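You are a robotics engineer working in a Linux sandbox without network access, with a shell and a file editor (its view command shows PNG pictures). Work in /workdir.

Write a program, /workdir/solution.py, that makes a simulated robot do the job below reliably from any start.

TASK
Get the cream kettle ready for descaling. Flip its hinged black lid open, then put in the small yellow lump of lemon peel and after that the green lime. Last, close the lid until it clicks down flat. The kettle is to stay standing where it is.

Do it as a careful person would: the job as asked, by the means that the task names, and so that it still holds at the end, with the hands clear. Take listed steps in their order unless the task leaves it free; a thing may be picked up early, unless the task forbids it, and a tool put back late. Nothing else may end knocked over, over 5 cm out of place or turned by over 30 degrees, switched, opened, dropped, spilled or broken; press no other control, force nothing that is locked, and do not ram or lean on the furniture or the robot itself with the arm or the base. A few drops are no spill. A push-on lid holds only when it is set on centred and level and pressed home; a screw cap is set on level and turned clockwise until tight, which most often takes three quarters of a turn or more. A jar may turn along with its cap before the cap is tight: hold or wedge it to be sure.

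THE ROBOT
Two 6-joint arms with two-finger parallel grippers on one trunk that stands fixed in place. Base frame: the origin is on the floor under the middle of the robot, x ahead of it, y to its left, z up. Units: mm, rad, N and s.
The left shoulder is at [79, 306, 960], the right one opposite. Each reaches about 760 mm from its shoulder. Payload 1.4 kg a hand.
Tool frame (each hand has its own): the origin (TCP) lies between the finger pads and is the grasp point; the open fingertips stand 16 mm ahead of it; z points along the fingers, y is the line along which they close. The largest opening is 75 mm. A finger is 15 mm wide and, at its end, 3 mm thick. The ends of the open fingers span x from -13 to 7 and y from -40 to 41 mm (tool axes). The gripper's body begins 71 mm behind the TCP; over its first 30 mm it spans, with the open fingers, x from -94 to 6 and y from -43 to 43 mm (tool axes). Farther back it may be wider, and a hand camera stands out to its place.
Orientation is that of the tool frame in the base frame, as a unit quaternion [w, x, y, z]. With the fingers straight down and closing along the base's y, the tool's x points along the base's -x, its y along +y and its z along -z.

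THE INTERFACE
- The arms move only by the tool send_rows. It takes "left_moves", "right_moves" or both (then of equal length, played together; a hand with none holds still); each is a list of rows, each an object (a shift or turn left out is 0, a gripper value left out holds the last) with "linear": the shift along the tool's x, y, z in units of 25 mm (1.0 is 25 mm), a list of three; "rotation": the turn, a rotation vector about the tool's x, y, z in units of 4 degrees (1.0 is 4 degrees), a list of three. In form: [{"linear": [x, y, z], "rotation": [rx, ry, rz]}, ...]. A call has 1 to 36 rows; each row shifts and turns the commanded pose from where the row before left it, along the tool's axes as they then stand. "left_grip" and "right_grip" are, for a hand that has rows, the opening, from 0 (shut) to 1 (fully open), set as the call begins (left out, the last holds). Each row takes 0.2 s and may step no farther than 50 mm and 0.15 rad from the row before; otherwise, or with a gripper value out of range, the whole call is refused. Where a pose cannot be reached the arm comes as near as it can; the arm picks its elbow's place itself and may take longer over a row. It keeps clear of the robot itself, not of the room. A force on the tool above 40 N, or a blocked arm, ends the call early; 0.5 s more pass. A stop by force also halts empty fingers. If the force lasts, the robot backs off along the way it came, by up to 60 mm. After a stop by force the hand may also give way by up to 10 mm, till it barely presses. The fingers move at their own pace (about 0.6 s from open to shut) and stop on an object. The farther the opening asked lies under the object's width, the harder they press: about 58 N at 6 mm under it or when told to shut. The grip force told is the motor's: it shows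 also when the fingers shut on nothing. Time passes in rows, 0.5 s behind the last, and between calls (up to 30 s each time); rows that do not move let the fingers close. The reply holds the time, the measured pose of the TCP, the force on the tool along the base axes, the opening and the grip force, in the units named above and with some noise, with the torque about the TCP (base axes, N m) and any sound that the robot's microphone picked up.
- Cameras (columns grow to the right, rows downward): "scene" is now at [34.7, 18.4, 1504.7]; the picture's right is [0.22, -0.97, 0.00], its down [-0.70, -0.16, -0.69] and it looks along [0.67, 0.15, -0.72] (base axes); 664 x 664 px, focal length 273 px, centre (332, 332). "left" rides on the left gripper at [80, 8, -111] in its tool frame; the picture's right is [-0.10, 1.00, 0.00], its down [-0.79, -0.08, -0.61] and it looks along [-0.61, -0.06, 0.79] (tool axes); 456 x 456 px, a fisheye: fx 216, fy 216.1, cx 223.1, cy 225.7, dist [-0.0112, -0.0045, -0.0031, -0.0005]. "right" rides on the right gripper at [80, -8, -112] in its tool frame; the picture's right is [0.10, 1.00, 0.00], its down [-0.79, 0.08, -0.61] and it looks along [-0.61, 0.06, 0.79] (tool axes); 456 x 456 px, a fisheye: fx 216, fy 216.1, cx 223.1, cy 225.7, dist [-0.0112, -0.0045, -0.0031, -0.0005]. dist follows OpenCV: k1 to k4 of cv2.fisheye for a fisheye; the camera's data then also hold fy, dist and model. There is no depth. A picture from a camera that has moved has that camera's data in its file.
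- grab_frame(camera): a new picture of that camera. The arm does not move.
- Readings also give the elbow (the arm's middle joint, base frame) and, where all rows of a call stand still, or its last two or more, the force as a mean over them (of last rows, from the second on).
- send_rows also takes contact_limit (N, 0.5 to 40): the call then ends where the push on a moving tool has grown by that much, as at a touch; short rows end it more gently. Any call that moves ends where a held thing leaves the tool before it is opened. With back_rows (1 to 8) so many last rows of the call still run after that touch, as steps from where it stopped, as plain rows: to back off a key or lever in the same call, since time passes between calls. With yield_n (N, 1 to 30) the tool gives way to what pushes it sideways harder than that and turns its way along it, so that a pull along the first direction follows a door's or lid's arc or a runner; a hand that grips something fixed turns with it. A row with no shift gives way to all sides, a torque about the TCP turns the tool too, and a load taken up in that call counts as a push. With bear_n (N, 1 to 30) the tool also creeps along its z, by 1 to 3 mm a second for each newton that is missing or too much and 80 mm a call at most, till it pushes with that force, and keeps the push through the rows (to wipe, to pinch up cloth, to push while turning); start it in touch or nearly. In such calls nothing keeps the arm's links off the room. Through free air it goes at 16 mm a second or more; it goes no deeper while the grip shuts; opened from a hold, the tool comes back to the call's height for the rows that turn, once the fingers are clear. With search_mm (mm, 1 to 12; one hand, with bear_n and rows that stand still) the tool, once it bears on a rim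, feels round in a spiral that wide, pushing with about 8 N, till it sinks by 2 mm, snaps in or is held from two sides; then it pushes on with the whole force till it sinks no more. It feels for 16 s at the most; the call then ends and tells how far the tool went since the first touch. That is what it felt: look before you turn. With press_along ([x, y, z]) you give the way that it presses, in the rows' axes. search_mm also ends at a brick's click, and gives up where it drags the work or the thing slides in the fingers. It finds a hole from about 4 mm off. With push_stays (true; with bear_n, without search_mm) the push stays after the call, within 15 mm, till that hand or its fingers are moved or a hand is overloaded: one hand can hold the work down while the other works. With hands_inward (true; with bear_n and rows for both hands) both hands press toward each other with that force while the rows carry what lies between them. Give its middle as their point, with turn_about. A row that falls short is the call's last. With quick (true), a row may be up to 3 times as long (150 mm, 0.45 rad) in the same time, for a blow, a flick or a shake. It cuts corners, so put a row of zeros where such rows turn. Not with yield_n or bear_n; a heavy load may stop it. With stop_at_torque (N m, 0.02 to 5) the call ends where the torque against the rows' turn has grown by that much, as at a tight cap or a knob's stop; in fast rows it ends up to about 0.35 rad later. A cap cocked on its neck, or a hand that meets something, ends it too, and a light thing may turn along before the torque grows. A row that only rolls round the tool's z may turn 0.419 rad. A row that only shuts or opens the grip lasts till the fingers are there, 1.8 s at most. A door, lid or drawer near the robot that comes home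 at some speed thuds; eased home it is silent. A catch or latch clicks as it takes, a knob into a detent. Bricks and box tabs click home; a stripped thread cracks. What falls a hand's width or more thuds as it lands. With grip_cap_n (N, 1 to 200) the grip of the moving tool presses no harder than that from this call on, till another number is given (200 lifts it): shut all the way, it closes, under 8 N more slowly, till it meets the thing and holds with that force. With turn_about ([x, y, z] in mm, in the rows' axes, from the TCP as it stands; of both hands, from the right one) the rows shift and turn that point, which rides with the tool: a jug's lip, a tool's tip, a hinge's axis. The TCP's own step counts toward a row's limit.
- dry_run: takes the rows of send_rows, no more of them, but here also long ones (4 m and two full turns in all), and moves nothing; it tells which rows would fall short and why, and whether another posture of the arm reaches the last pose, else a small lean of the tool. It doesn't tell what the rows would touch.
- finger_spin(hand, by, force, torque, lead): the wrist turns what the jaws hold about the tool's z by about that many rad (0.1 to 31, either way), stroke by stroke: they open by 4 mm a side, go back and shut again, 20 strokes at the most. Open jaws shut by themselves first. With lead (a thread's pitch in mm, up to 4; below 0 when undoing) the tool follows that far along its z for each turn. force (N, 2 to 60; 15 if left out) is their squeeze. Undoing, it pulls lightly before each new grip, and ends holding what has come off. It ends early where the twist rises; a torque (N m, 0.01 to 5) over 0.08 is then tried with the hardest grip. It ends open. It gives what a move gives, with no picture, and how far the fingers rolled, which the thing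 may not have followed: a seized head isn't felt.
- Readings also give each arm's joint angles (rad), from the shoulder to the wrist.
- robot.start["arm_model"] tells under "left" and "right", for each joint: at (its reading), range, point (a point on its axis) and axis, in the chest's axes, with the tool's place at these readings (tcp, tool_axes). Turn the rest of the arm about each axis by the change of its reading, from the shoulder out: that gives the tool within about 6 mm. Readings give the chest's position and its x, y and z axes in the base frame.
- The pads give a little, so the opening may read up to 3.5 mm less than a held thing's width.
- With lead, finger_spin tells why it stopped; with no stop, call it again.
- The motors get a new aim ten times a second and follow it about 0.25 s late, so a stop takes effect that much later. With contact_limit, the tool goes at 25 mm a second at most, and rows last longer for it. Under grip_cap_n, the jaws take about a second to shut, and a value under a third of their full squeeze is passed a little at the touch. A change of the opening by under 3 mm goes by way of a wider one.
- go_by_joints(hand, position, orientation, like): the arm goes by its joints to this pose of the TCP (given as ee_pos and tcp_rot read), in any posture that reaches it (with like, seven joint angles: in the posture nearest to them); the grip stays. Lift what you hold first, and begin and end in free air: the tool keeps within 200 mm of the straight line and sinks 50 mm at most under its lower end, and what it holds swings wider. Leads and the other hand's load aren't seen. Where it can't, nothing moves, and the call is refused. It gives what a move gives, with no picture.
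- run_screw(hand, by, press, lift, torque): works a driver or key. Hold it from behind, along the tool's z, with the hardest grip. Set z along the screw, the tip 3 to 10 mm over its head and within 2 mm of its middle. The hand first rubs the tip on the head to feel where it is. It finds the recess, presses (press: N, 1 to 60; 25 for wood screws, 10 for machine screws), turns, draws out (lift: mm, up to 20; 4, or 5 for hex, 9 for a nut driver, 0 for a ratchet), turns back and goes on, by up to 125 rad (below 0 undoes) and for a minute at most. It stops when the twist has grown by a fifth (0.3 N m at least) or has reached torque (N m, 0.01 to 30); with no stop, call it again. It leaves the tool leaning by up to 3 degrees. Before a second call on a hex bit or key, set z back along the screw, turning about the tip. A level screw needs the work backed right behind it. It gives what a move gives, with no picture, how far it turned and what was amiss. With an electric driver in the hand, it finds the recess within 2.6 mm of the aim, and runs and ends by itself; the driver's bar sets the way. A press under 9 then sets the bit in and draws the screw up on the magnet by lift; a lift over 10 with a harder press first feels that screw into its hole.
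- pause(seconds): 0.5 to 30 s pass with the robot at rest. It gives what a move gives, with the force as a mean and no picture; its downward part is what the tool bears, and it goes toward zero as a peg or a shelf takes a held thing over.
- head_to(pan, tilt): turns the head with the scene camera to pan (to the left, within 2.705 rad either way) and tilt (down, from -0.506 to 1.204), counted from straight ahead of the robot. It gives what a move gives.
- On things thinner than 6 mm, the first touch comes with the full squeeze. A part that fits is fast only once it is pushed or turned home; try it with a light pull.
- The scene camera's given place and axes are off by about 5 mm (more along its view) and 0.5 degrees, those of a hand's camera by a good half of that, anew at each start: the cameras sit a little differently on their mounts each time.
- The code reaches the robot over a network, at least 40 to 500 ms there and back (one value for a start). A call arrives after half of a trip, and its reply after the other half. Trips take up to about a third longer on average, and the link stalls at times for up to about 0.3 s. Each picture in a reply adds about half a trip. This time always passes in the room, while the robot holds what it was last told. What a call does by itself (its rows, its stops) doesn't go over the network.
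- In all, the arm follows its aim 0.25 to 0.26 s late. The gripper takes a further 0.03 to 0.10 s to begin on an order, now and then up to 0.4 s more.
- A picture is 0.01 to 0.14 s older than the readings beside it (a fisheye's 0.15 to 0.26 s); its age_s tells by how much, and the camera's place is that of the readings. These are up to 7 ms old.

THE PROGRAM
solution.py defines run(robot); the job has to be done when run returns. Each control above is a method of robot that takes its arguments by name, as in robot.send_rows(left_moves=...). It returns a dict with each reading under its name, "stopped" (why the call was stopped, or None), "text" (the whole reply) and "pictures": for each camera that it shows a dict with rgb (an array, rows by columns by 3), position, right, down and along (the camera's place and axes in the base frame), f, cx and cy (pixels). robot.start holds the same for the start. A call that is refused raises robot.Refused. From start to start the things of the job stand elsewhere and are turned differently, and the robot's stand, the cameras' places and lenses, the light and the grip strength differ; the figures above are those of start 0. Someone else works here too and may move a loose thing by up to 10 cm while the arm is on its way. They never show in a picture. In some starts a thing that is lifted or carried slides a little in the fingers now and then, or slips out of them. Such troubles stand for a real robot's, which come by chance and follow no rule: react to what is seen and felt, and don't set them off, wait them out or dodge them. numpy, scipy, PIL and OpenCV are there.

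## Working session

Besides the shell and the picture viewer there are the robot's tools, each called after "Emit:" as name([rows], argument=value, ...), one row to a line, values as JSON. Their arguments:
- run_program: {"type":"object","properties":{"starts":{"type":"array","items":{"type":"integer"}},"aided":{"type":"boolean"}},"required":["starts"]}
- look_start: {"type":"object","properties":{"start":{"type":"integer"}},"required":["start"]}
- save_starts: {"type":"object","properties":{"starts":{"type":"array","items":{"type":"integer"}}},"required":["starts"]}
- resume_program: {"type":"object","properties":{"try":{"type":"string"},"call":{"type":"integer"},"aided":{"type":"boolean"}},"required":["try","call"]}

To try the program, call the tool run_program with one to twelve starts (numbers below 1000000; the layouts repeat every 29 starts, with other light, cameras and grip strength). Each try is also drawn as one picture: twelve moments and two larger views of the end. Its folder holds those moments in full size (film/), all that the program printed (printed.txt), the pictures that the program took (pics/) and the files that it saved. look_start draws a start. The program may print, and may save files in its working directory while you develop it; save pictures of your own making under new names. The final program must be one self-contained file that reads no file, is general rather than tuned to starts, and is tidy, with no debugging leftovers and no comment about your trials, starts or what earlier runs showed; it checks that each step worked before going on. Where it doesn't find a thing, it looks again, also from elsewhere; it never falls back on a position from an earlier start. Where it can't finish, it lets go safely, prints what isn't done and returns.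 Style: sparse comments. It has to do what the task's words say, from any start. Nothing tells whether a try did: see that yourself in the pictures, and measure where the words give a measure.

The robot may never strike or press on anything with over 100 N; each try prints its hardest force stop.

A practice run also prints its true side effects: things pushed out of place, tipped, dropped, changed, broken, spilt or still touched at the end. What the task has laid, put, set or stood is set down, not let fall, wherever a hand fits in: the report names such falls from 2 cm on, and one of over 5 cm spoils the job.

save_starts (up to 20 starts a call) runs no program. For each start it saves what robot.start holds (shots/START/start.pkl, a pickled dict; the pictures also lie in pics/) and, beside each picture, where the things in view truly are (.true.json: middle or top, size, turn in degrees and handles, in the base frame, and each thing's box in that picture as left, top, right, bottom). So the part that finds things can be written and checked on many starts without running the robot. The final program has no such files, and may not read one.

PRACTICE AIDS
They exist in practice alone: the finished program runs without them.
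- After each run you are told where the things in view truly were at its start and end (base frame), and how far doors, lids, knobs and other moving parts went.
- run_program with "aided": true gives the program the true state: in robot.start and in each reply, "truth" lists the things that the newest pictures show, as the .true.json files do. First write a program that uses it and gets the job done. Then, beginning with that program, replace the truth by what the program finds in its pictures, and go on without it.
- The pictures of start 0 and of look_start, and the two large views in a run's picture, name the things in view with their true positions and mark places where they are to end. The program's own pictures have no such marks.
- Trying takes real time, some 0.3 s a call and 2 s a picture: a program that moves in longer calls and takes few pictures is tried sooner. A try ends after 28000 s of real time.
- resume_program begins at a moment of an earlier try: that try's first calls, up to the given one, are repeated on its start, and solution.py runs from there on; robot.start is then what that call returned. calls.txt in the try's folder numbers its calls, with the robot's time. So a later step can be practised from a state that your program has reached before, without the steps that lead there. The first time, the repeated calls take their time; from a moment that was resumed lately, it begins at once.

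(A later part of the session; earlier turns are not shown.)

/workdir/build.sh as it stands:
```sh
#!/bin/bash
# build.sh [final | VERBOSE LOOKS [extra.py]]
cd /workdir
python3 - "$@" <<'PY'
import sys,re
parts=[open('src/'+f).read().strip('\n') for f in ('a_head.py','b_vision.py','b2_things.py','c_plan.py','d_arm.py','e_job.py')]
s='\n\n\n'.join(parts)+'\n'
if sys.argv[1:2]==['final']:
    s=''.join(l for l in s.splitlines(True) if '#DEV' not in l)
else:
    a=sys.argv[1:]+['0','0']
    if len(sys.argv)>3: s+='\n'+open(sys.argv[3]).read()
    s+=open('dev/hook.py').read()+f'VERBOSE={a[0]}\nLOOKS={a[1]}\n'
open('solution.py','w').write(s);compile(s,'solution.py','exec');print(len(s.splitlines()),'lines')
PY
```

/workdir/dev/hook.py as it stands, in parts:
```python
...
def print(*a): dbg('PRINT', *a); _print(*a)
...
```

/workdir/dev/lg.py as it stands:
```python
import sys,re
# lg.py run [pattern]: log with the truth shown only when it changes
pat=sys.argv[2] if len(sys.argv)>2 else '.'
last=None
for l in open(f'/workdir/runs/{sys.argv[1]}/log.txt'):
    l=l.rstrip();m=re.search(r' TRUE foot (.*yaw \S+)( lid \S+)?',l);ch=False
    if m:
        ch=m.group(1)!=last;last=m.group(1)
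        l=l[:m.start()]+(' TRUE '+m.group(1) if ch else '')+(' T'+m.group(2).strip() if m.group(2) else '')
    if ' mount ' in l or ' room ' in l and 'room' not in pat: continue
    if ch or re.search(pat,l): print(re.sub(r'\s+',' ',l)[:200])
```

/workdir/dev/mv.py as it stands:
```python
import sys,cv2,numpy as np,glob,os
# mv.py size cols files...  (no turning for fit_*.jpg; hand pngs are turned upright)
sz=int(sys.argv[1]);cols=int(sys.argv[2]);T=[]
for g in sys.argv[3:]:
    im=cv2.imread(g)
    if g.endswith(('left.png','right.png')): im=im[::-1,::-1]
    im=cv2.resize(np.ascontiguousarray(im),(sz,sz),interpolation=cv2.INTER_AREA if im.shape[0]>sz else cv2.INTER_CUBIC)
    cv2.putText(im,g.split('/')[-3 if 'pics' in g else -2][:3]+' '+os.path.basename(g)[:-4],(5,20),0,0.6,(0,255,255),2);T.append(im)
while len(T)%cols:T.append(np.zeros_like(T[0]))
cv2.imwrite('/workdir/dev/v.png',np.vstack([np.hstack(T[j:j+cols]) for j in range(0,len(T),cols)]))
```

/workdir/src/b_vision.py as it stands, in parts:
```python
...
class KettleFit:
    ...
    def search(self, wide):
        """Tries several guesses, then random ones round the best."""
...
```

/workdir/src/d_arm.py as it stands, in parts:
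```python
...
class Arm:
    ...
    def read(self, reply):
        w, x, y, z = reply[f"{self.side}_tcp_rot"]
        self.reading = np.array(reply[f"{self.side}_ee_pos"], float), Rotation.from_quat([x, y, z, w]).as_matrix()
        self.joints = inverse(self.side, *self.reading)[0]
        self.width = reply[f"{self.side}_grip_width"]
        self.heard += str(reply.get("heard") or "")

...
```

View /workdir/dev/v.png

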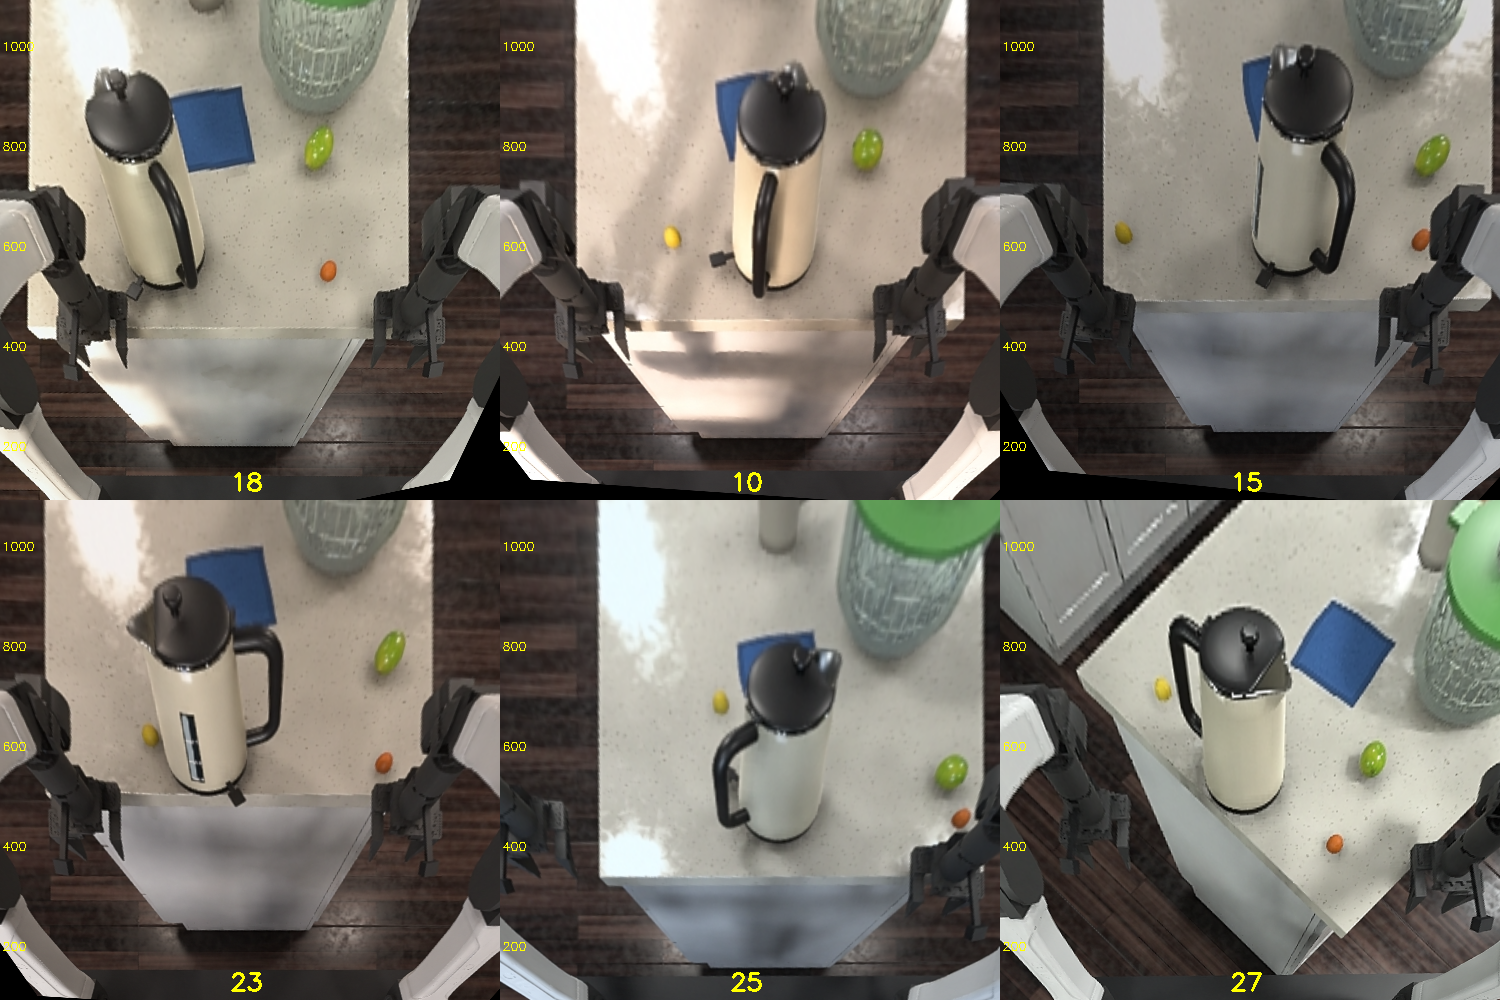

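```bash
cd /workdir && ./build.sh 0 0 && cat > dev/sm.py <<'E'
import sys,re,glob,os
# sm.py NNN: what was out of the ordinary in each try
for d in sorted(glob.glob(f'/workdir/runs/{sys.argv[1]}_*'),key=lambda s:int(s.split('start')[1])):
    L=open(d+'/log.txt').read().splitlines();o=[]
    for l in L:
        l=re.sub(r'\s+',' ',l);l=re.sub(r' TRUE.*','',l)
        m=re.search(r' q (\S+)',l)
        if m and float(m.group(1))<0.62: o.append(l[:100])
        elif 'PRINT' in l and 'Done' not in l and 'cpu' not in l or 'reach' in l: o.append(l[:170])
    W=[re.search(r' w (\S+)',l).group(1)[:-1] for l in L if ' 2 rows' in l and ' w ' in l]
    Ld=[re.sub(r'\s+',' ',l.split('load')[1]) for l in L if '] load' in l]
    print(os.path.basename(d),L[-1].split('PRINT')[-1],'thuds',sum('thud' in l for l in L),'clicks',sum('click' in l for l in L),'w',' '.join(W))
    if len(sys.argv)>2: print('    ',';'.join(Ld))
    for l in o: print('    ',l)
E
```

```text
1636 lines
```

Emit:
run_program(starts=[5,8,10,13,15,22,23,25,27], aided=true)

```text
start 5: the program ran to its end; ended at 301 s after 106 calls; force stops 0; side effects: none; picture: runs/024_start5/film.png
truly, at the start (base frame, mm): kettle lid middle [460.0, -118.0, 1113.0], turned to -0.0 degrees (shut 0.0, open 82.0); lemon peel middle [579.0, 57.0, 925.0], turned 164.0 degrees; kettle middle [488.0, -120.0, 1012.0], turned -4.0 degrees; lime middle [553.0, -383.0, 937.0], turned -6.0 degrees; carrot end middle [350.0, -370.0, 925.0], turned 0.0 degrees; kettle switch middle [505.0, -218.0, 936.0], turned to -0.0 degrees (shut 0.0, open 14.0); top snack drawer middle [535.0, 65.0, 746.0], slid to 0.0 (shut 0.0, open 475.0)
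truly, at the end (base frame, mm): kettle lid middle [510.0, -121.0, 1170.0], turned to 81.9 degrees (shut 0.0, open 82.0); kettle middle [488.0, -120.0, 1012.0], turned -4.0 degrees; carrot end middle [350.0, -370.0, 925.0], turned 0.0 degrees; kettle switch middle [505.0, -218.0, 936.0], turned to 0.0 degrees (shut 0.0, open 14.0)
truly, parts that move: kettle lid turns from 0 (shut) to 82 (open) degrees: -0 at the start, -0 to 82 on the way, 81.9 at the end; kettle switch turns from 0 (shut) to 14 (open) degrees: -0 at the start, -0 to -0 on the way, 0 at the end; top snack drawer slides from 0 (shut) to 475 (open) mm: 0 at the start, 0 to 0 on the way, 0 at the end; salad spinner crank turns from 0 (shut) to 360 (open) degrees: 0 at the start, 0 to 0 on the way, 0 at the end; salad spinner lid turns from 0 (shut) to 100 (open) degrees: -0 at the start, -0 to -0 on the way, -0 at the end; spinner basket turns from 0 (shut) to 360 (open) degrees: 0 at the start, 0 to 0 on the way, 0 at the end; middle snack drawer slides from 0 (shut) to 475 (open) mm: 0 at the start, 0 to 0 on the way, 0 at the end
the lime is not in the kettle
the lime is not where it was
the lime is not in the kettle
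the lime is not where it was
the lime is not where it was
the lime is not where it was
Not done: put in the lime, close the lid.
cpu 57 calls 106 time 299.8

start 8: the program ran to its end; ended at 184 s after 77 calls; force stops 2, the hardest at 40 N; side effects: none; picture: runs/024_start8/film.png
truly, at the start (base frame, mm): kettle lid middle [620.0, 55.0, 1113.0], turned to -0.0 degrees (shut 0.0, open 82.0); lemon peel middle [546.0, 286.0, 925.0], turned -80.0 degrees; kettle middle [596.0, 41.0, 1012.0], turned -150.0 degrees; lime middle [689.0, -277.0, 937.0], turned -72.0 degrees; carrot end middle [560.0, -242.0, 925.0], turned 0.0 degrees; kettle switch middle [527.0, 114.0, 936.0], turned to -0.0 degrees (shut 0.0, open 14.0); top snack drawer middle [685.0, 115.0, 746.0], slid to 0.0 (shut 0.0, open 475.0)
truly, at the end (base frame, mm): kettle lid middle [577.0, 30.0, 1170.0], turned to 81.9 degrees (shut 0.0, open 82.0); lemon peel middle [651.0, 12.0, 950.0], turned -149.0 degrees; kettle middle [596.0, 41.0, 1012.0], turned -150.0 degrees; lime middle [689.0, -277.0, 937.0], turned -72.0 degrees; carrot end middle [560.0, -242.0, 925.0], turned 0.0 degrees
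truly, parts that move: kettle lid turns from 0 (shut) to 82 (open) degrees: -0 at the start, -0 to 82 on the way, 81.9 at the end; kettle switch turns from 0 (shut) to 14 (open) degrees: -0 at the start, -0 to -0 on the way, 0 at the end; top snack drawer slides from 0 (shut) to 475 (open) mm: 0 at the start, 0 to 0 on the way, 0 at the end; salad spinner crank turns from 0 (shut) to 360 (open) degrees: 0 at the start, 0 to 0 on the way, 0 at the end; spinner basket turns from 0 (shut) to 360 (open) degrees: 0 at the start, 0 to 0 on the way, 0 at the end; salad spinner lid turns from 0 (shut) to 100 (open) degrees: -0 at the start, -0 to -0 on the way, -0 at the end
the lime is not where it was
the right arm was stopped: stopped in row 2 (right hand): the force on the tool passed its limit at 40 N (the readings are from after the stop); the commanded pose is now the measured one
the lime is not where it was
the lime is not where it was
the right arm was stopped: stopped in row 1 (right hand): the force on the tool passed its limit at 40 N (the readings are from after the stop); the commanded pose is now the measured one
the lime is not where it was
Not done: put in the lime, close the lid.
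cpu 42 calls 77 time 183.9

start 10: the program ran to its end; ended at 196 s after 80 calls; force stops 0; side effects: none; picture: runs/024_start10/film.png
truly, at the start (base frame, mm): kettle lid middle [580.0, -42.0, 1113.0], turned to -0.0 degrees (shut 0.0, open 82.0); lemon peel middle [610.0, 156.0, 925.0], turned -36.0 degrees; kettle middle [552.0, -35.0, 1012.0], turned 167.0 degrees; lime middle [756.0, -221.0, 937.0], turned 82.0 degrees; kettle switch middle [552.0, 65.0, 936.0], turned to -0.0 degrees (shut 0.0, open 14.0); top snack drawer middle [685.0, 115.0, 746.0], slid to 0.0 (shut 0.0, open 475.0)
truly, at the end (base frame, mm): kettle lid middle [579.0, -41.0, 1113.0], turned to -0.0 degrees (shut 0.0, open 82.0); lemon peel middle [629.0, -71.0, 953.0], turned -52.0 degrees; kettle middle [551.0, -35.0, 1012.0], turned 167.0 degrees; carrot end middle [560.0, -357.0, 925.0], turned 0.0 degrees
truly, parts that move: kettle lid turns from 0 (shut) to 82 (open) degrees: -0 at the start, -0 to 82 on the way, -0 at the end; kettle switch turns from 0 (shut) to 14 (open) degrees: -0 at the start, -0 to -0 on the way, 0 at the end; top snack drawer slides from 0 (shut) to 475 (open) mm: 0 at the start, 0 to 0 on the way, 0 at the end; salad spinner crank turns from 0 (shut) to 360 (open) degrees: 0 at the start, 0 to 0 on the way, 0 at the end; salad spinner lid turns from 0 (shut) to 100 (open) degrees: -0 at the start, -0 to -0 on the way, -0 at the end; spinner basket turns from 0 (shut) to 360 (open) degrees: 0 at the start, 0 to 0 on the way, 0 at the end; middle snack drawer slides from 0 (shut) to 475 (open) mm: 0 at the start, 0 to 0 on the way, 0 at the end
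Done: the lemon peel and the lime are in the kettle, and its lid is shut.
cpu 45 calls 80 time 195.6

start 13: the program ran to its end; ended at 217 s after 85 calls; force stops 0; side effects: none; picture: runs/024_start13/film.png
truly, at the start (base frame, mm): kettle lid middle [546.0, 49.0, 1113.0], turned to -0.0 degrees (shut 0.0, open 82.0); lemon peel middle [589.0, 190.0, 925.0], turned 68.0 degrees; kettle middle [518.0, 44.0, 1012.0], turned -170.0 degrees; lime middle [446.0, -148.0, 937.0], turned 11.0 degrees; carrot end middle [406.0, -270.0, 925.0], turned 0.0 degrees; kettle switch middle [477.0, 135.0, 936.0], turned to -0.0 degrees (shut 0.0, open 14.0); top snack drawer middle [585.0, 165.0, 746.0], slid to 0.0 (shut 0.0, open 475.0)
truly, at the end (base frame, mm): kettle lid middle [546.0, 49.0, 1113.0], turned to -0.0 degrees (shut 0.0, open 82.0); kettle middle [518.0, 44.0, 1012.0], turned -170.0 degrees; carrot end middle [406.0, -270.0, 925.0], turned 0.0 degrees; kettle switch middle [477.0, 135.0, 936.0], turned to 0.0 degrees (shut 0.0, open 14.0)
truly, parts that move: kettle lid turns from 0 (shut) to 82 (open) degrees: -0 at the start, -0 to 82 on the way, -0 at the end; kettle switch turns from 0 (shut) to 14 (open) degrees: -0 at the start, -0 to -0 on the way, 0 at the end; top snack drawer slides from 0 (shut) to 475 (open) mm: 0 at the start, 0 to 0 on the way, 0 at the end; salad spinner crank turns from 0 (shut) to 360 (open) degrees: 0 at the start, 0 to 0 on the way, 0 at the end; salad spinner lid turns from 0 (shut) to 100 (open) degrees: -0 at the start, -0 to -0 on the way, -0 at the end; spinner basket turns from 0 (shut) to 360 (open) degrees: 0 at the start, 0 to 0 on the way, 0 at the end; middle snack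 drawer slides from 0 (shut) to 475 (open) mm: 0 at the start, 0 to 0 on the way, 0 at the end
Done: the lemon peel and the lime are in the kettle, and its lid is shut.
cpu 51 calls 85 time 216.5

start 15: the program ran to its end; ended at 200 s after 77 calls; force stops 0; side effects: none; picture: runs/024_start15/film.png
truly, at the start (base frame, mm): kettle lid middle [619.0, -78.0, 1113.0], turned to -0.0 degrees (shut 0.0, open 82.0); lemon peel middle [629.0, 256.0, 925.0], turned 170.0 degrees; kettle middle [595.0, -92.0, 1012.0], turned -149.0 degrees; lime middle [754.0, -339.0, 937.0], turned -71.0 degrees; carrot end middle [610.0, -328.0, 925.0], turned 0.0 degrees; kettle switch middle [525.0, -22.0, 936.0], turned to -0.0 degrees (shut 0.0, open 14.0); top snack drawer middle [735.0, 65.0, 746.0], slid to 0.0 (shut 0.0, open 475.0)
truly, at the end (base frame, mm): kettle lid middle [619.0, -77.0, 1113.0], turned to -0.0 degrees (shut 0.0, open 82.0); lemon peel middle [661.0, -116.0, 953.0], turned 116.0 degrees; kettle middle [595.0, -92.0, 1012.0], turned -148.0 degrees; carrot end middle [610.0, -328.0, 925.0], turned 0.0 degrees
truly, parts that move: kettle lid turns from 0 (shut) to 82 (open) degrees: -0 at the start, -0 to 82 on the way, -0 at the end; kettle switch turns from 0 (shut) to 14 (open) degrees: -0 at the start, -0 to -0 on the way, 0 at the end; top snack drawer slides from 0 (shut) to 475 (open) mm: 0 at the start, 0 to 0 on the way, 0 at the end; salad spinner crank turns from 0 (shut) to 360 (open) degrees: 0 at the start, 0 to 0 on the way, 0 at the end; salad spinner lid turns from 0 (shut) to 100 (open) degrees: -0 at the start, -0 to -0 on the way, -0 at the end; spinner basket turns from 0 (shut) to 360 (open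) degrees: 0 at the start, 0 to 0 on the way, 0 at the end
Done: the lemon peel and the lime are in the kettle, and its lid is shut.
cpu 35 calls 77 time 199.0

start 22: the program ran to its end; ended at 215 s after 86 calls; force stops 0; side effects: none; picture: runs/024_start22/film.png
truly, at the start (base frame, mm): kettle lid middle [599.0, -80.0, 1113.0], turned to -0.0 degrees (shut 0.0, open 82.0); lemon peel middle [598.0, 137.0, 925.0], turned -141.0 degrees; kettle middle [627.0, -81.0, 1012.0], turned -2.0 degrees; lime middle [724.0, -229.0, 937.0], turned 11.0 degrees; carrot end middle [610.0, -375.0, 925.0], turned 0.0 degrees; kettle switch middle [648.0, -178.0, 936.0], turned to -0.0 degrees (shut 0.0, open 14.0); top snack drawer middle [735.0, -35.0, 746.0], slid to 0.0 (shut 0.0, open 475.0)
truly, at the end (base frame, mm): kettle lid middle [599.0, -80.0, 1113.0], turned to -0.0 degrees (shut 0.0, open 82.0); lemon peel middle [635.0, -123.0, 953.0], turned -174.0 degrees; kettle middle [627.0, -81.0, 1012.0], turned -2.0 degrees; carrot end middle [610.0, -375.0, 925.0], turned 0.0 degrees
truly, parts that move: kettle lid turns from 0 (shut) to 82 (open) degrees: -0 at the start, -0 to 82 on the way, -0 at the end; kettle switch turns from 0 (shut) to 14 (open) degrees: -0 at the start, -0 to -0 on the way, 0 at the end; top snack drawer slides from 0 (shut) to 475 (open) mm: 0 at the start, 0 to 0 on the way, 0 at the end; spinner basket turns from 0 (shut) to 360 (open) degrees: 0 at the start, 0 to 0 on the way, 0 at the end; salad spinner crank turns from 0 (shut) to 360 (open) degrees: 0 at the start, 0 to 0 on the way, 0 at the end; salad spinner lid turns from 0 (shut) to 100 (open) degrees: -0 at the start, -0 to -0 on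 the way, -0 at the end
Done: the lemon peel and the lime are in the kettle, and its lid is shut.
cpu 22 calls 86 time 213.9

start 23: the program ran to its end; ended at 191 s after 83 calls; force stops 0; side effects: none; picture: runs/024_start23/film.png
truly, at the start (base frame, mm): kettle lid middle [573.0, 75.0, 1113.0], turned to -0.0 degrees (shut 0.0, open 82.0); lemon peel middle [610.0, 190.0, 925.0], turned -178.0 degrees; kettle middle [573.0, 47.0, 1012.0], turned -88.0 degrees; lime middle [754.0, -273.0, 937.0], turned -36.0 degrees; carrot end middle [558.0, -270.0, 925.0], turned 0.0 degrees; kettle switch middle [477.0, 20.0, 936.0], turned to -0.0 degrees (shut 0.0, open 14.0); top snack drawer middle [735.0, 165.0, 746.0], slid to 0.0 (shut 0.0, open 475.0)
truly, at the end (base frame, mm): kettle lid middle [574.0, 72.0, 1113.0], turned to -0.0 degrees (shut 0.0, open 82.0); kettle middle [573.0, 44.0, 1012.0], turned -91.0 degrees; carrot end middle [558.0, -270.0, 925.0], turned 0.0 degrees
truly, parts that move: kettle lid turns from 0 (shut) to 82 (open) degrees: -0 at the start, -0 to 82 on the way, -0 at the end; kettle switch turns from 0 (shut) to 14 (open) degrees: -0 at the start, -0 to -0 on the way, 0 at the end; top snack drawer slides from 0 (shut) to 475 (open) mm: 0 at the start, 0 to 0 on the way, 0 at the end; spinner basket turns from 0 (shut) to 360 (open) degrees: 0 at the start, 0 to 0 on the way, 0 at the end; salad spinner crank turns from 0 (shut) to 360 (open) degrees: 0 at the start, 0 to 0 on the way, 0 at the end; salad spinner lid turns from 0 (shut) to 100 (open) degrees: -0 at the start, -0 to -0 on the way, -0 at the end
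Done: the lemon peel and the lime are in the kettle, and its lid is shut.
cpu 24 calls 83 time 190.9

start 25: the program ran to its end; ended at 205 s after 82 calls; force stops 0; side effects: none; picture: runs/024_start25/film.png
truly, at the start (base frame, mm): kettle lid middle [490.0, -58.0, 1113.0], turned to -0.0 degrees (shut 0.0, open 82.0); lemon peel middle [691.0, 54.0, 925.0], turned -11.0 degrees; kettle middle [474.0, -34.0, 1012.0], turned 126.0 degrees; lime middle [538.0, -390.0, 937.0], turned -143.0 degrees; carrot end middle [460.0, -420.0, 925.0], turned 0.0 degrees; kettle switch middle [538.0, 41.0, 936.0], turned to -0.0 degrees (shut 0.0, open 14.0); top snack drawer middle [585.0, 65.0, 746.0], slid to 0.0 (shut 0.0, open 475.0)
truly, at the end (base frame, mm): kettle lid middle [489.0, -57.0, 1113.0], turned to -0.0 degrees (shut 0.0, open 82.0); lemon peel middle [541.0, -68.0, 953.0], turned -1.0 degrees; kettle middle [472.0, -34.0, 1012.0], turned 127.0 degrees; carrot end middle [460.0, -420.0, 925.0], turned 0.0 degrees
truly, parts that move: kettle lid turns from 0 (shut) to 82 (open) degrees: -0 at the start, -0 to 82 on the way, -0 at the end; kettle switch turns from 0 (shut) to 14 (open) degrees: -0 at the start, -0 to -0 on the way, 0 at the end; top snack drawer slides from 0 (shut) to 475 (open) mm: 0 at the start, 0 to 0 on the way, 0 at the end; salad spinner crank turns from 0 (shut) to 360 (open) degrees: 0 at the start, 0 to 0 on the way, 0 at the end; salad spinner lid turns from 0 (shut) to 100 (open) degrees: -0 at the start, -0 to -0 on the way, -0 at the end; spinner basket turns from 0 (shut) to 360 (open) degrees: 0 at the start, 0 to 0 on the way, 0 at the end; top utensil drawer slides from 0 (shut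) to 475 (open) mm: 0 at the start, 0 to 0 on the way, 0 at the end
Done: the lemon peel and the lime are in the kettle, and its lid is shut.
cpu 43 calls 82 time 204.6

start 27: the program ran to its end; ended at 177 s after 71 calls; force stops 3, the hardest at 40 N; side effects: none; picture: runs/024_start27/film.png
truly, at the start (base frame, mm): kettle lid middle [555.0, 14.0, 1113.0], turned to -0.0 degrees (shut 0.0, open 82.0); lemon peel middle [728.0, 173.0, 925.0], turned 120.0 degrees; kettle middle [571.0, 37.0, 1012.0], turned 55.0 degrees; lime middle [566.0, -240.0, 937.0], turned 174.0 degrees; carrot end middle [412.0, -168.0, 925.0], turned -45.0 degrees; kettle switch middle [664.0, 0.0, 936.0], turned to -0.0 degrees (shut 0.0, open 14.0); salad spinner middle [728.0, -432.0, 991.0], turned 135.0 degrees
truly, at the end (base frame, mm): kettle lid middle [598.0, 56.0, 1170.0], turned to 82.0 degrees (shut 0.0, open 82.0); lemon peel middle [730.0, 169.0, 925.0], turned 123.0 degrees; kettle middle [583.0, 40.0, 1012.0], turned 46.0 degrees; lime middle [566.0, -240.0, 937.0], turned 174.0 degrees; carrot end middle [412.0, -168.0, 925.0], turned -45.0 degrees; salad spinner crank middle [729.0, -418.0, 1085.0], turned to 0.0 degrees (shut 0.0, open 360.0); salad spinner middle [728.0, -432.0, 991.0], turned 135.0 degrees; salad spinner lid middle [737.0, -423.0, 1065.0], turned to -0.0 degrees (shut 0.0, open 100.0); spinner basket middle [735.0, -424.0, 976.0], turned to 0.0 degrees (shut 0.0, open 360.0)
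truly, parts that move: kettle lid turns from 0 (shut) to 82 (open) degrees: -0 at the start, -0 to 82 on the way, 82 at the end; kettle switch turns from 0 (shut) to 14 (open) degrees: -0 at the start, -0 to -0 on the way, 0 at the end; spinner basket turns from 0 (shut) to 360 (open) degrees: 0 at the start, 0 to 0 on the way, 0 at the end; salad spinner crank turns from 0 (shut) to 360 (open) degrees: 0 at the start, 0 to 0 on the way, 0 at the end; salad spinner lid turns from 0 (shut) to 100 (open) degrees: -0 at the start, -0 to -0 on the way, -0 at the end; top snack drawer slides from 0 (shut) to 475 (open) mm: 0 at the start, 0 to 0 on the way, 0 at the end
the lemon peel is not where it was
the left arm was stopped: stopped in row 1 (left hand): the force on the tool passed its limit at 40 N (the readings are from after the stop); the commanded pose is now the measured one
the left arm was stopped: stopped in row 3 (left hand): the force on the tool passed its limit at 40 N (the readings are from after the stop); the commanded pose is now the measured one
the left arm was stopped: stopped in row 4 (left hand): the force on the tool passed its limit at 40 N (the readings are from after the stop); the commanded pose is now the measured one
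the fingers missed the lemon peel
the fingers missed the lemon peel
Not done: put in the lemon peel, put in the lime, close the lid.
cpu 22 calls 71 time 176.7
```

```bash
cd /workdir && python3 dev/sm.py 024 1
```

```text
024_start5  cpu 57 calls 106 time 299.80 thuds 2 clicks 0 w 23.1 52.0 29.5 40.6 44.1 55.5
      3 [ 4.2 -0.9 10.4 16. ] 29.50; 3 [ 4.4 -0.7 10.5 16. ] 29.50; 3 [ 4.5 -0.6 10.6 16. ] 29.50; 3 [-3.1 0.2 1.8 29.5] 44.10; 3 [-2.6 0.2 2.1 29.5] 44.10; 3 [-2.5 0.1 2.2 29.5] 44.10
     [73 186s] PRINT the lime is not in the kettle
     [76 199s] PRINT the lime is not where it was
     [88 231s] PRINT the lime is not in the kettle
     [93 252s] PRINT the lime is not where it was
     [98 272s] PRINT the lime is not where it was
     [103 292s] PRINT the lime is not where it was
     [106 300s] PRINT Not done: put in the lime, close the lid.
024_start8  cpu 42 calls 77 time 183.90 thuds 1 clicks 0 w 23.0 51.9 30.1 41.1
      3 [ 1.6 -0.2 11.9 16. ] 30.10; 3 [ 2.9 -0.5 12.6 16. ] 30.10; 3 [ 2.9 0.3 12.7 16. ] 30.10
     [48 112s] PRINT the lime is not where it was
     [49 114s] PRINT the right arm was stopped: stopped in row 2 (right hand): the force on the tool passed its limit at 40 N (the readings are from after the stop); the comma
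     [57 135s] PRINT the lime is not where it was
     [65 156s] PRINT the lime is not where it was
     [66 157s] PRINT the right arm was stopped: stopped in row 1 (right hand): the force on the tool passed its limit at 40 N (the readings are from after the stop); the comma
     [74 177s] PRINT the lime is not where it was
     [77 184s] PRINT Not done: put in the lime, close the lid.
024_start10  cpu 45 calls 80 time 195.60 thuds 2 clicks 1 w 22.9 52.0 30.1 40.9 45.4 56.3 23.4 51.9
      3 [ 4. -0.3 10.8 16. ] 30.10; 3 [ 3.9 -0.4 10.7 16. ] 30.10; 3 [ 4. -0.1 10.8 16. ] 30.10; 3 [ 5.6 -0.8 12.4 29.5] 45.40; 3 [ 5.5 0.1 12.3 29.5] 45.40; 3 [ 5.2 0.2 12.1 29.5] 45.40
024_start13  cpu 51 calls 85 time 216.50 thuds 2 clicks 1 w 23.0 52.1 30.0 40.7 49.1 60.2 23.0 52.0
      3 [ 3.7 -0.9 10.2 16. ] 30.00; 3 [ 3.5 -0.3 10.2 16. ] 30.00; 3 [ 3.5 -0.6 10.1 16. ] 30.00; 3 [-2.7 -1. 1.8 29.5] 49.10; 3 [-2.3 -1.9 2. 29.5] 48.00; 3 [-2.3 -1.5 2. 29.5] 48.00
024_start15  cpu 35 calls 77 time 199.00 thuds 2 clicks 1 w 23.3 52.0 29.9 40.9 55.1 65.8 22.9 52.0
      3 [ 6.6 -0.2 9.5 16. ] 29.90; 3 [ 7. -0.5 9.8 16. ] 29.90; 3 [ 7. -0.4 9.7 16. ] 29.90; 3 [ 2.2 -1.1 10.5 29.5] 55.10; 3 [ 2.4 -0.9 10.6 29.5] 55.10; 3 [ 2.8 -0.7 10.8 29.5] 55.10
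     [58 148s] sight right q 0.60 shift [ 7.8 0.8 -7.5] turn [-1.6 0.9 -1.4] lid 80.5
024_start22  cpu 22 calls 86 time 213.90 thuds 2 clicks 1 w 23.2 52.3 29.9 40.8 48.2 58.9
      3 [ 4.1 -1. 11.8 16. ] 29.90; 3 [ 4.6 -1. 12.1 16. ] 29.90; 3 [ 4.7 -1.6 12.1 16. ] 29.90; 3 [ 0.4 -0.4 8.2 29.5] 47.60; 3 [ 2.5 -1.4 9.5 29.5] 45.60; 3 [ 2.1 -1.2 9.3 29.5] 45.60
024_start23  cpu 24 calls 83 time 190.90 thuds 2 clicks 1 w 23.4 52.3 30.1 40.8 53.0 64.4 23.2 52.2
      3 [ 5.1 -0.7 9.5 16. ] 30.10; 3 [ 5.2 -0.6 9.6 16. ] 30.10; 3 [ 5.4 -0.3 9.8 16. ] 30.10; 3 [ 1. 1.6 7.3 29.5] 53.00; 3 [ 1.9 1.7 7.8 29.5] 53.00; 3 [ 2. 2.1 7.9 29.5] 53.00
024_start25  cpu 43 calls 82 time 204.60 thuds 2 clicks 1 w 22.7 52.1 30.0 40.6 44.4 55.4 23.4 52.2
      3 [ 5.5 0.5 7.5 16. ] 30.00; 3 [ 6. 0. 7.8 16. ] 29.60; 3 [ 6.2 -0.3 7.9 16. ] 29.60; 3 [ 2.1 -0.3 4. 29.5] 44.40; 3 [ 4.9 -0.1 5.8 29.5] 44.40; 3 [ 4.6 -0.1 5.7 29.5] 44.40
024_start27  cpu 22 calls 71 time 176.70 thuds 0 clicks 0 w 23.1 52.2 0.0 0.2
     
     [23 58s] PRINT the lemon peel is not where it was
     [24 59s] PRINT the left arm was stopped: stopped in row 1 (left hand): the force on the tool passed its limit at 40 N (the readings are from after the stop); the commande
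     [31 79s] PRINT the left arm was stopped: stopped in row 3 (left hand): the force on the tool passed its limit at 40 N (the readings are from after the stop); the commande
     [38 99s] PRINT the left arm was stopped: stopped in row 4 (left hand): the force on the tool passed its limit at 40 N (the readings are from after the stop); the commande
     [53 136s] PRINT the fingers missed the lemon peel
     [68 170s] PRINT the fingers missed the lemon peel
     [71 177s] PRINT Not done: put in the lemon peel, put in the lime, close the lid.
```

```bash
cd /workdir; python3 dev/lg.py 024_start5 'room|PRINT|fruit|fetch' | tail -14 | cut -c1-210; echo; python3 dev/lg.py 024_start8 . | sed -n '/fetch lime/,$p' | head -12 | cut -c1-170; echo; python3 dev/lg.py 024_start27 . | sed -n '/fetch lemon/,$p' | head -34 | cut -c1-150; for s in 5 8 27; do ls runs/024_start$s/pics/*.png | xargs -n1 basename | sed 's/.png//' | tr '\n' ' '; echo; done
```

```text
[91 239s] fetch lime (inf 3.51) (1.26 1.26)
[93 252s] sight fruit lime inf None None
[93 252s] PRINT the lime is not where it was
[96 260s] room [ 454.4 -121.5 914. ] yaw 354.9 {carrot end=([ 346. -374. 921.5] (350.00 -370.00 925.00)) lemon peel=([ 575.1 -181.9 921.5] (502.00 -146.00 953.00)) lime=([ 582.6 -173.9 937. ] (474.00 
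[96 260s] fetch lime (inf 3.56) (1.26 1.26)
[98 272s] sight fruit lime inf None None
[98 272s] PRINT the lime is not where it was
[101 280s] room [ 454.5 -121.5 914. ] yaw 354.9 {carrot end=([ 345.1 -373.9 921.5] (350.00 -370.00 925.00)) lemon peel=([ 574.9 -182.3 921.5] (502.00 -146.00 953.00)) lime=([ 578.9 -175.8 937. ] (474.
[101 280s] fetch lime (inf 3.02) (1.26 1.26)
[103 292s] sight fruit lime inf None None
[103 292s] PRINT the lime is not where it was
[106 300s] room [ 454.3 -121.4 914. ] yaw 354.8 {carrot end=([ 345.1 -373.8 921.5] (350.00 -370.00 925.00)) lemon peel=([ 574.3 -180.1 921.5] (502.00 -146.00 953.00)) lime=([ 575.9 -172.9 937. ] (474.
[106 300s] PRINT Not done: put in the lime, close the lid.
[106 300s] PRINT cpu 57 calls 106 time 299.80

[43 98s] fetch lime (inf 0.70) (2.57 6.92)
[43 98s] plan {cost=0.70 side=right axes=hpr[3, 46, 0] held=[-1. 0. 3.] opening=75.00}
[44 109s] right 18 rows [ 627.5 -270.9 995.8] F [-7.6 -1.5 -1.9] w 75.20
[45 109s] sight fruit lime 1.43 [-27.9 6.7 -17.8] (1.26 1.00 1.13 0.72)
[46 111s] settle [ -0.2 -1.2 -13.2]
[48 112s] sight fruit lime inf None None
[48 112s] PRINT the lime is not where it was
[49 114s] right 8 rows [ 681.6 -274.3 978.1] F [13.4 0.7 2.3] w 75.20 stopped in row 2 (right hand): the force on the tool passed its limit at 40 N (the readings are from
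[49 114s] PRINT the right arm was stopped: stopped in row 2 (right hand): the force on the tool passed its limit at 40 N (the readings are from after the stop); the comma
[52 120s] survey q 0.89 shift [ 6. -0.1 -4.4] turn [-0. -0.1 0.9] lid 82.8 Tlid 81.9
[52 120s] fetch lime (inf 0.70) (2.59 6.92)
[52 120s] plan {cost=0.70 side=right axes=hpr[3, 46, 0] held=[-1. 0. 3.] opening=75.00}

[18 46s] fetch lemon peel (3.14 inf) (0.94 0.90)
[18 46s] plan {cost=3.14 side=left axes=hpr[-21, 39, 0] held=[ 3.5 0. 11.5] opening=52.00}
[19 54s] left 21 rows [661.9 194.1 984.5] F [-7.1 1.6 -1.7] w 52.20
[20 54s] sight fruit lemon peel 0.05 [-15.2 6.5 -24.4] (1.16 1.00 0.90 0.69)
[21 57s] settle [ 3.4 -2.2 -12.2]
[23 58s] sight fruit lemon peel inf None None
[23 58s] PRINT the lemon peel is not where it was
[24 59s] left 8 rows [700.6 179.2 969.1] F [-4. 0. -2.6] w 52.20 stopped in row 1 (left hand): the force on the tool passed its limit at 40 N (the rea
[24 59s] PRINT the left arm was stopped: stopped in row 1 (left hand): the force on the tool passed its limit at 40 N (the readings are from after the
[27 66s] survey q 0.89 shift [ 6.2 -0.1 -4.3] turn [-0.1 -0.1 -0.9] lid 81.5 Tlid 82.0
[27 66s] fetch lemon peel (3.14 inf) (0.94 0.90)
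[27 66s] plan {cost=3.14 side=left axes=hpr[-21, 39, 0] held=[ 3.5 0. 11.5] opening=52.00}
[28 75s] left 21 rows [661.4 193.5 999.3] F [-5.4 1. -0.9] w 52.20
[29 75s] sight fruit lemon peel 0.09 [-19.4 8.6 -23.9] (1.13 1.00 0.90 0.66)
[30 77s] settle [ 4.9 -0.7 -25. ]
[31 79s] left 3 rows [701.4 176.1 975.4] F [-2.3 0. -3.8] w 52.20 stopped in row 3 (left hand): the force on the tool passed its limit at 40 N (the re
[31 79s] PRINT the left arm was stopped: stopped in row 3 (left hand): the force on the tool passed its limit at 40 N (the readings are from after the
[34 86s] survey q 0.89 shift [ 5.9 0. -4.1] turn [-0.1 -0.1 -1. ] lid 81.5 Tlid 82.0
[34 86s] fetch lemon peel (3.14 inf) (0.94 0.90)
[34 86s] plan {cost=3.14 side=left axes=hpr[-21, 39, 0] held=[ 3.5 0. 11.5] opening=52.00}
[35 95s] left 21 rows [ 663.5 192.6 1010.5] F [-2.5 0.8 -0.2] w 52.20
[36 95s] sight fruit lemon peel 0.09 [-21. 9.1 -23.7] (1.12 1.00 0.90 0.65)
[37 97s] settle [ 5.1 -0.5 -43.8]
[38 99s] left 4 rows [697.8 176. 981.8] F [-8.7 0.7 -9.4] w 52.20 stopped in row 4 (left hand): the force on the tool passed its limit at 40 N (the re
[38 99s] PRINT the left arm was stopped: stopped in row 4 (left hand): the force on the tool passed its limit at 40 N (the readings are from after the
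[41 106s] survey q 0.89 shift [ 6.1 0. -4.2] turn [-0.1 -0.1 -1. ] lid 81.5 Tlid 82.0
[41 106s] fetch lemon peel (3.11 inf) (0.94 0.90)
[41 106s] plan {cost=3.11 side=left axes=hpr[-21, 39, 0] held=[ 3.5 0. 11.5] opening=52.00}
[42 114s] left 21 rows [ 667.6 191.1 1025.1] F [-4.8 1. -2. ] w 52.20
[43 114s] sight fruit lemon peel 0.10 [-21.5 9.5 -23.6] (1.09 1.00 0.90 0.65)
[44 117s] settle [ 1.3 -1.3 -51.7]
[46 119s] sight fruit lemon peel 0.06 [-32.1 8.9 -45.1] (1.21 1.00 0.88 0.70)
[47 122s] settle [37.3 -6.3 28.2]
[48 124s] settle [38.6 -5.7 21.1]
000_left 000_right 000_scene 005_scene 008_right 010_right 019_left 021_left 032_left 037_scene 040_left 042_left 047_left 051_left 054_left 056_left 065_scene 068_right 070_right 076_right 080_right 082_right 086_right 094_scene 095_scene 098_right 101_scene 103_left 105_left 109_right 111_right 115_scene 117_right 121_scene 123_right 127_scene 129_right 133_scene 
000_left 000_right 000_scene 007_scene 010_left 012_left 027_scene 030_left 032_left 037_left 041_left 044_left 046_left 056_scene 059_right 062_right 067_scene 070_right 073_right 077_scene 080_right 083_right 088_scene 091_right 094_right 098_scene 
000_left 000_right 000_scene 007_scene 010_left 012_left 023_scene 026_left 029_left 034_scene 037_left 043_scene 046_left 052_scene 055_left 058_left 065_left 071_scene 074_left 077_left 083_left 089_scene 
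```

```bash
cd /workdir && python3 dev/mv.py 400 4 runs/024_start8/pics/{059,062,070,073}_right.png runs/024_start27/pics/{026,029,037,058}_left.png; python3 - <<'E'
import pickle,numpy as np
np.set_printoptions(precision=2,suppress=True,linewidth=200)
for s,a,b in((8,44,52),(27,19,31)):
    for j in pickle.load(open(f'/workdir/runs/024_start{s}/joints.pkl','rb')):
        if a<=j[0]<=b: print(s,j[0],j[5][0].round(),j[6][0].round(),'cmd',j[2],'rd',j[3],'F',j[7])
E
python3 dev/lg.py 024_start8 'sight right|sight left' | head -4;python3 dev/lg.py 024_start27 'sight right|sight left' | head -3
```

```text
8 44 [ 630. -270.  994.] [ 628. -271.  996.] cmd [ 0.05  0.67  1.03  0.67 -0.    0.01] rd [ 0.05  0.66  1.03  0.68 -0.    0.01] F [-7.6 -1.5 -1.9]
8 46 [ 677. -277.  978.] [ 679. -275.  994.] cmd [ 0.04  1.04  0.41  0.93  0.02 -0.02] rd [ 0.04  1.    0.44  0.9   0.01 -0.01] F [-11.7   0.   -2.9]
8 47 [ 675. -278.  965.] [ 689. -274. 1026.] cmd [ 0.03  1.07  0.39  0.95  0.02 -0.02] rd [ 0.04  0.98  0.41  0.86  0.02 -0.01] F [-10.   -0.7   5.2]
8 49 [ 633. -279. 1077.] [ 682. -274.  978.] cmd [ 0.03  0.71  0.65  0.92  0.02 -0.02] rd [ 0.04  1.02  0.47  0.87  0.02 -0.01] F [13.4  0.7  2.3]
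8 50 [ 630. -278. 1048.] [ 628. -277. 1061.] cmd [ 0.03  0.75  0.67  0.95  0.03 -0.01] rd [ 0.04  0.73  0.67  0.94  0.02 -0.01] F [8.5 0.8 4.7]
8 51 [ 302. -505. 1070.] [ 301. -506. 1074.] cmd [-0.7  -0.11  1.61  1.11 -0.    0.  ] rd [-0.72 -0.13  1.62  1.09  0.02 -0.  ] F [ 2.9 -1.4  3.7]
27 19 [664. 191. 981.] [662. 194. 984.] cmd [-0.14  0.78  0.96  0.52 -0.18  0.15] rd [-0.14  0.76  0.98  0.52 -0.17  0.14] F [-7.1  1.6 -1.7]
27 21 [697. 177. 974.] [698. 179. 990.] cmd [-0.16  1.08  0.41  0.77 -0.16  0.13] rd [-0.15  1.01  0.51  0.7  -0.16  0.13] F [-14.3   1.8  -3.2]
27 22 [694. 176. 963.] [ 706.  178. 1013.] cmd [-0.16  1.11  0.38  0.8  -0.16  0.13] rd [-0.16  1.03  0.43  0.7  -0.16  0.14] F [-11.3   2.3   1.4]
27 24 [ 650.  197. 1061.] [701. 179. 969.] cmd [-0.13  0.7   0.8   0.7  -0.18  0.15] rd [-0.15  1.06  0.48  0.71 -0.16  0.13] F [-4.   0.  -2.6]
27 25 [ 647.  199. 1033.] [ 645.  199. 1034.] cmd [-0.13  0.73  0.84  0.7  -0.18  0.15] rd [-0.13  0.72  0.83  0.72 -0.18  0.15] F [13.4 -2.4  4. ]
27 26 [ 302.  505. 1070.] [ 304.  506. 1073.] cmd [ 0.7  -0.11  1.61  1.11  0.   -0.01] rd [ 0.72 -0.11  1.61  1.09 -0.03  0.01] F [2.5 1.2 1.6]
27 28 [664. 191. 981.] [661. 194. 999.] cmd [-0.14  0.78  0.96  0.52 -0.18  0.15] rd [-0.14  0.73  0.99  0.51 -0.18  0.15] F [-5.4  1.  -0.9]
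27 30 [697. 176. 972.] [ 701.  176. 1003.] cmd [-0.16  1.09  0.41  0.77 -0.16  0.13] rd [-0.16  1.05  0.41  0.74 -0.16  0.13] F [-13.2   2.5   4.4]
27 31 [693. 177. 948.] [701. 176. 975.] cmd [-0.16  1.12  0.42  0.79 -0.15  0.14] rd [-0.16  1.06  0.48  0.7  -0.16  0.13] F [-2.3  0.  -3.8]
[6 11s] survey q 0.89 shift [ 5. -1. -2.9] turn [ 0. -0. 0.3] lid -1.3 TRUE [622.8 56.5 914. ] yaw -150 Tlid -0.0
[8 19s] sight left q 0.74 shift [ 5.6 -5.4 -0.4] turn [-1.6 1.2 -0.1] lid -0.0 Tlid -0.0
[10 22s] sight left q 0.77 shift [ 4.8 -5.1 -0.3] turn [-1.9 1.1 0.1] lid 0.0 Tlid -0.0
[34 79s] sight left q 0.86 shift [ 3.6 -3.4 -1.3] turn [-0.8 1.8 -0.1] lid 82.2 Tlid 82.0
[6 11s] survey q 0.90 shift [ 3.9 0.7 -3.3] turn [-0. -0. -2.2] lid 0.6 TRUE [553.2 11.6 914. ] yaw 55 Tlid -0.0
[8 20s] sight left q 0.85 shift [-6.7 -5.5 17.7] turn [-3.2 -3.7 -2. ] lid 0.0 Tlid -0.0
[10 23s] sight left q 0.74 shift [-8.5 -5.9 18.4] turn [-3. -3.4 -1.8] lid 0.0 Tlid -0.0
```

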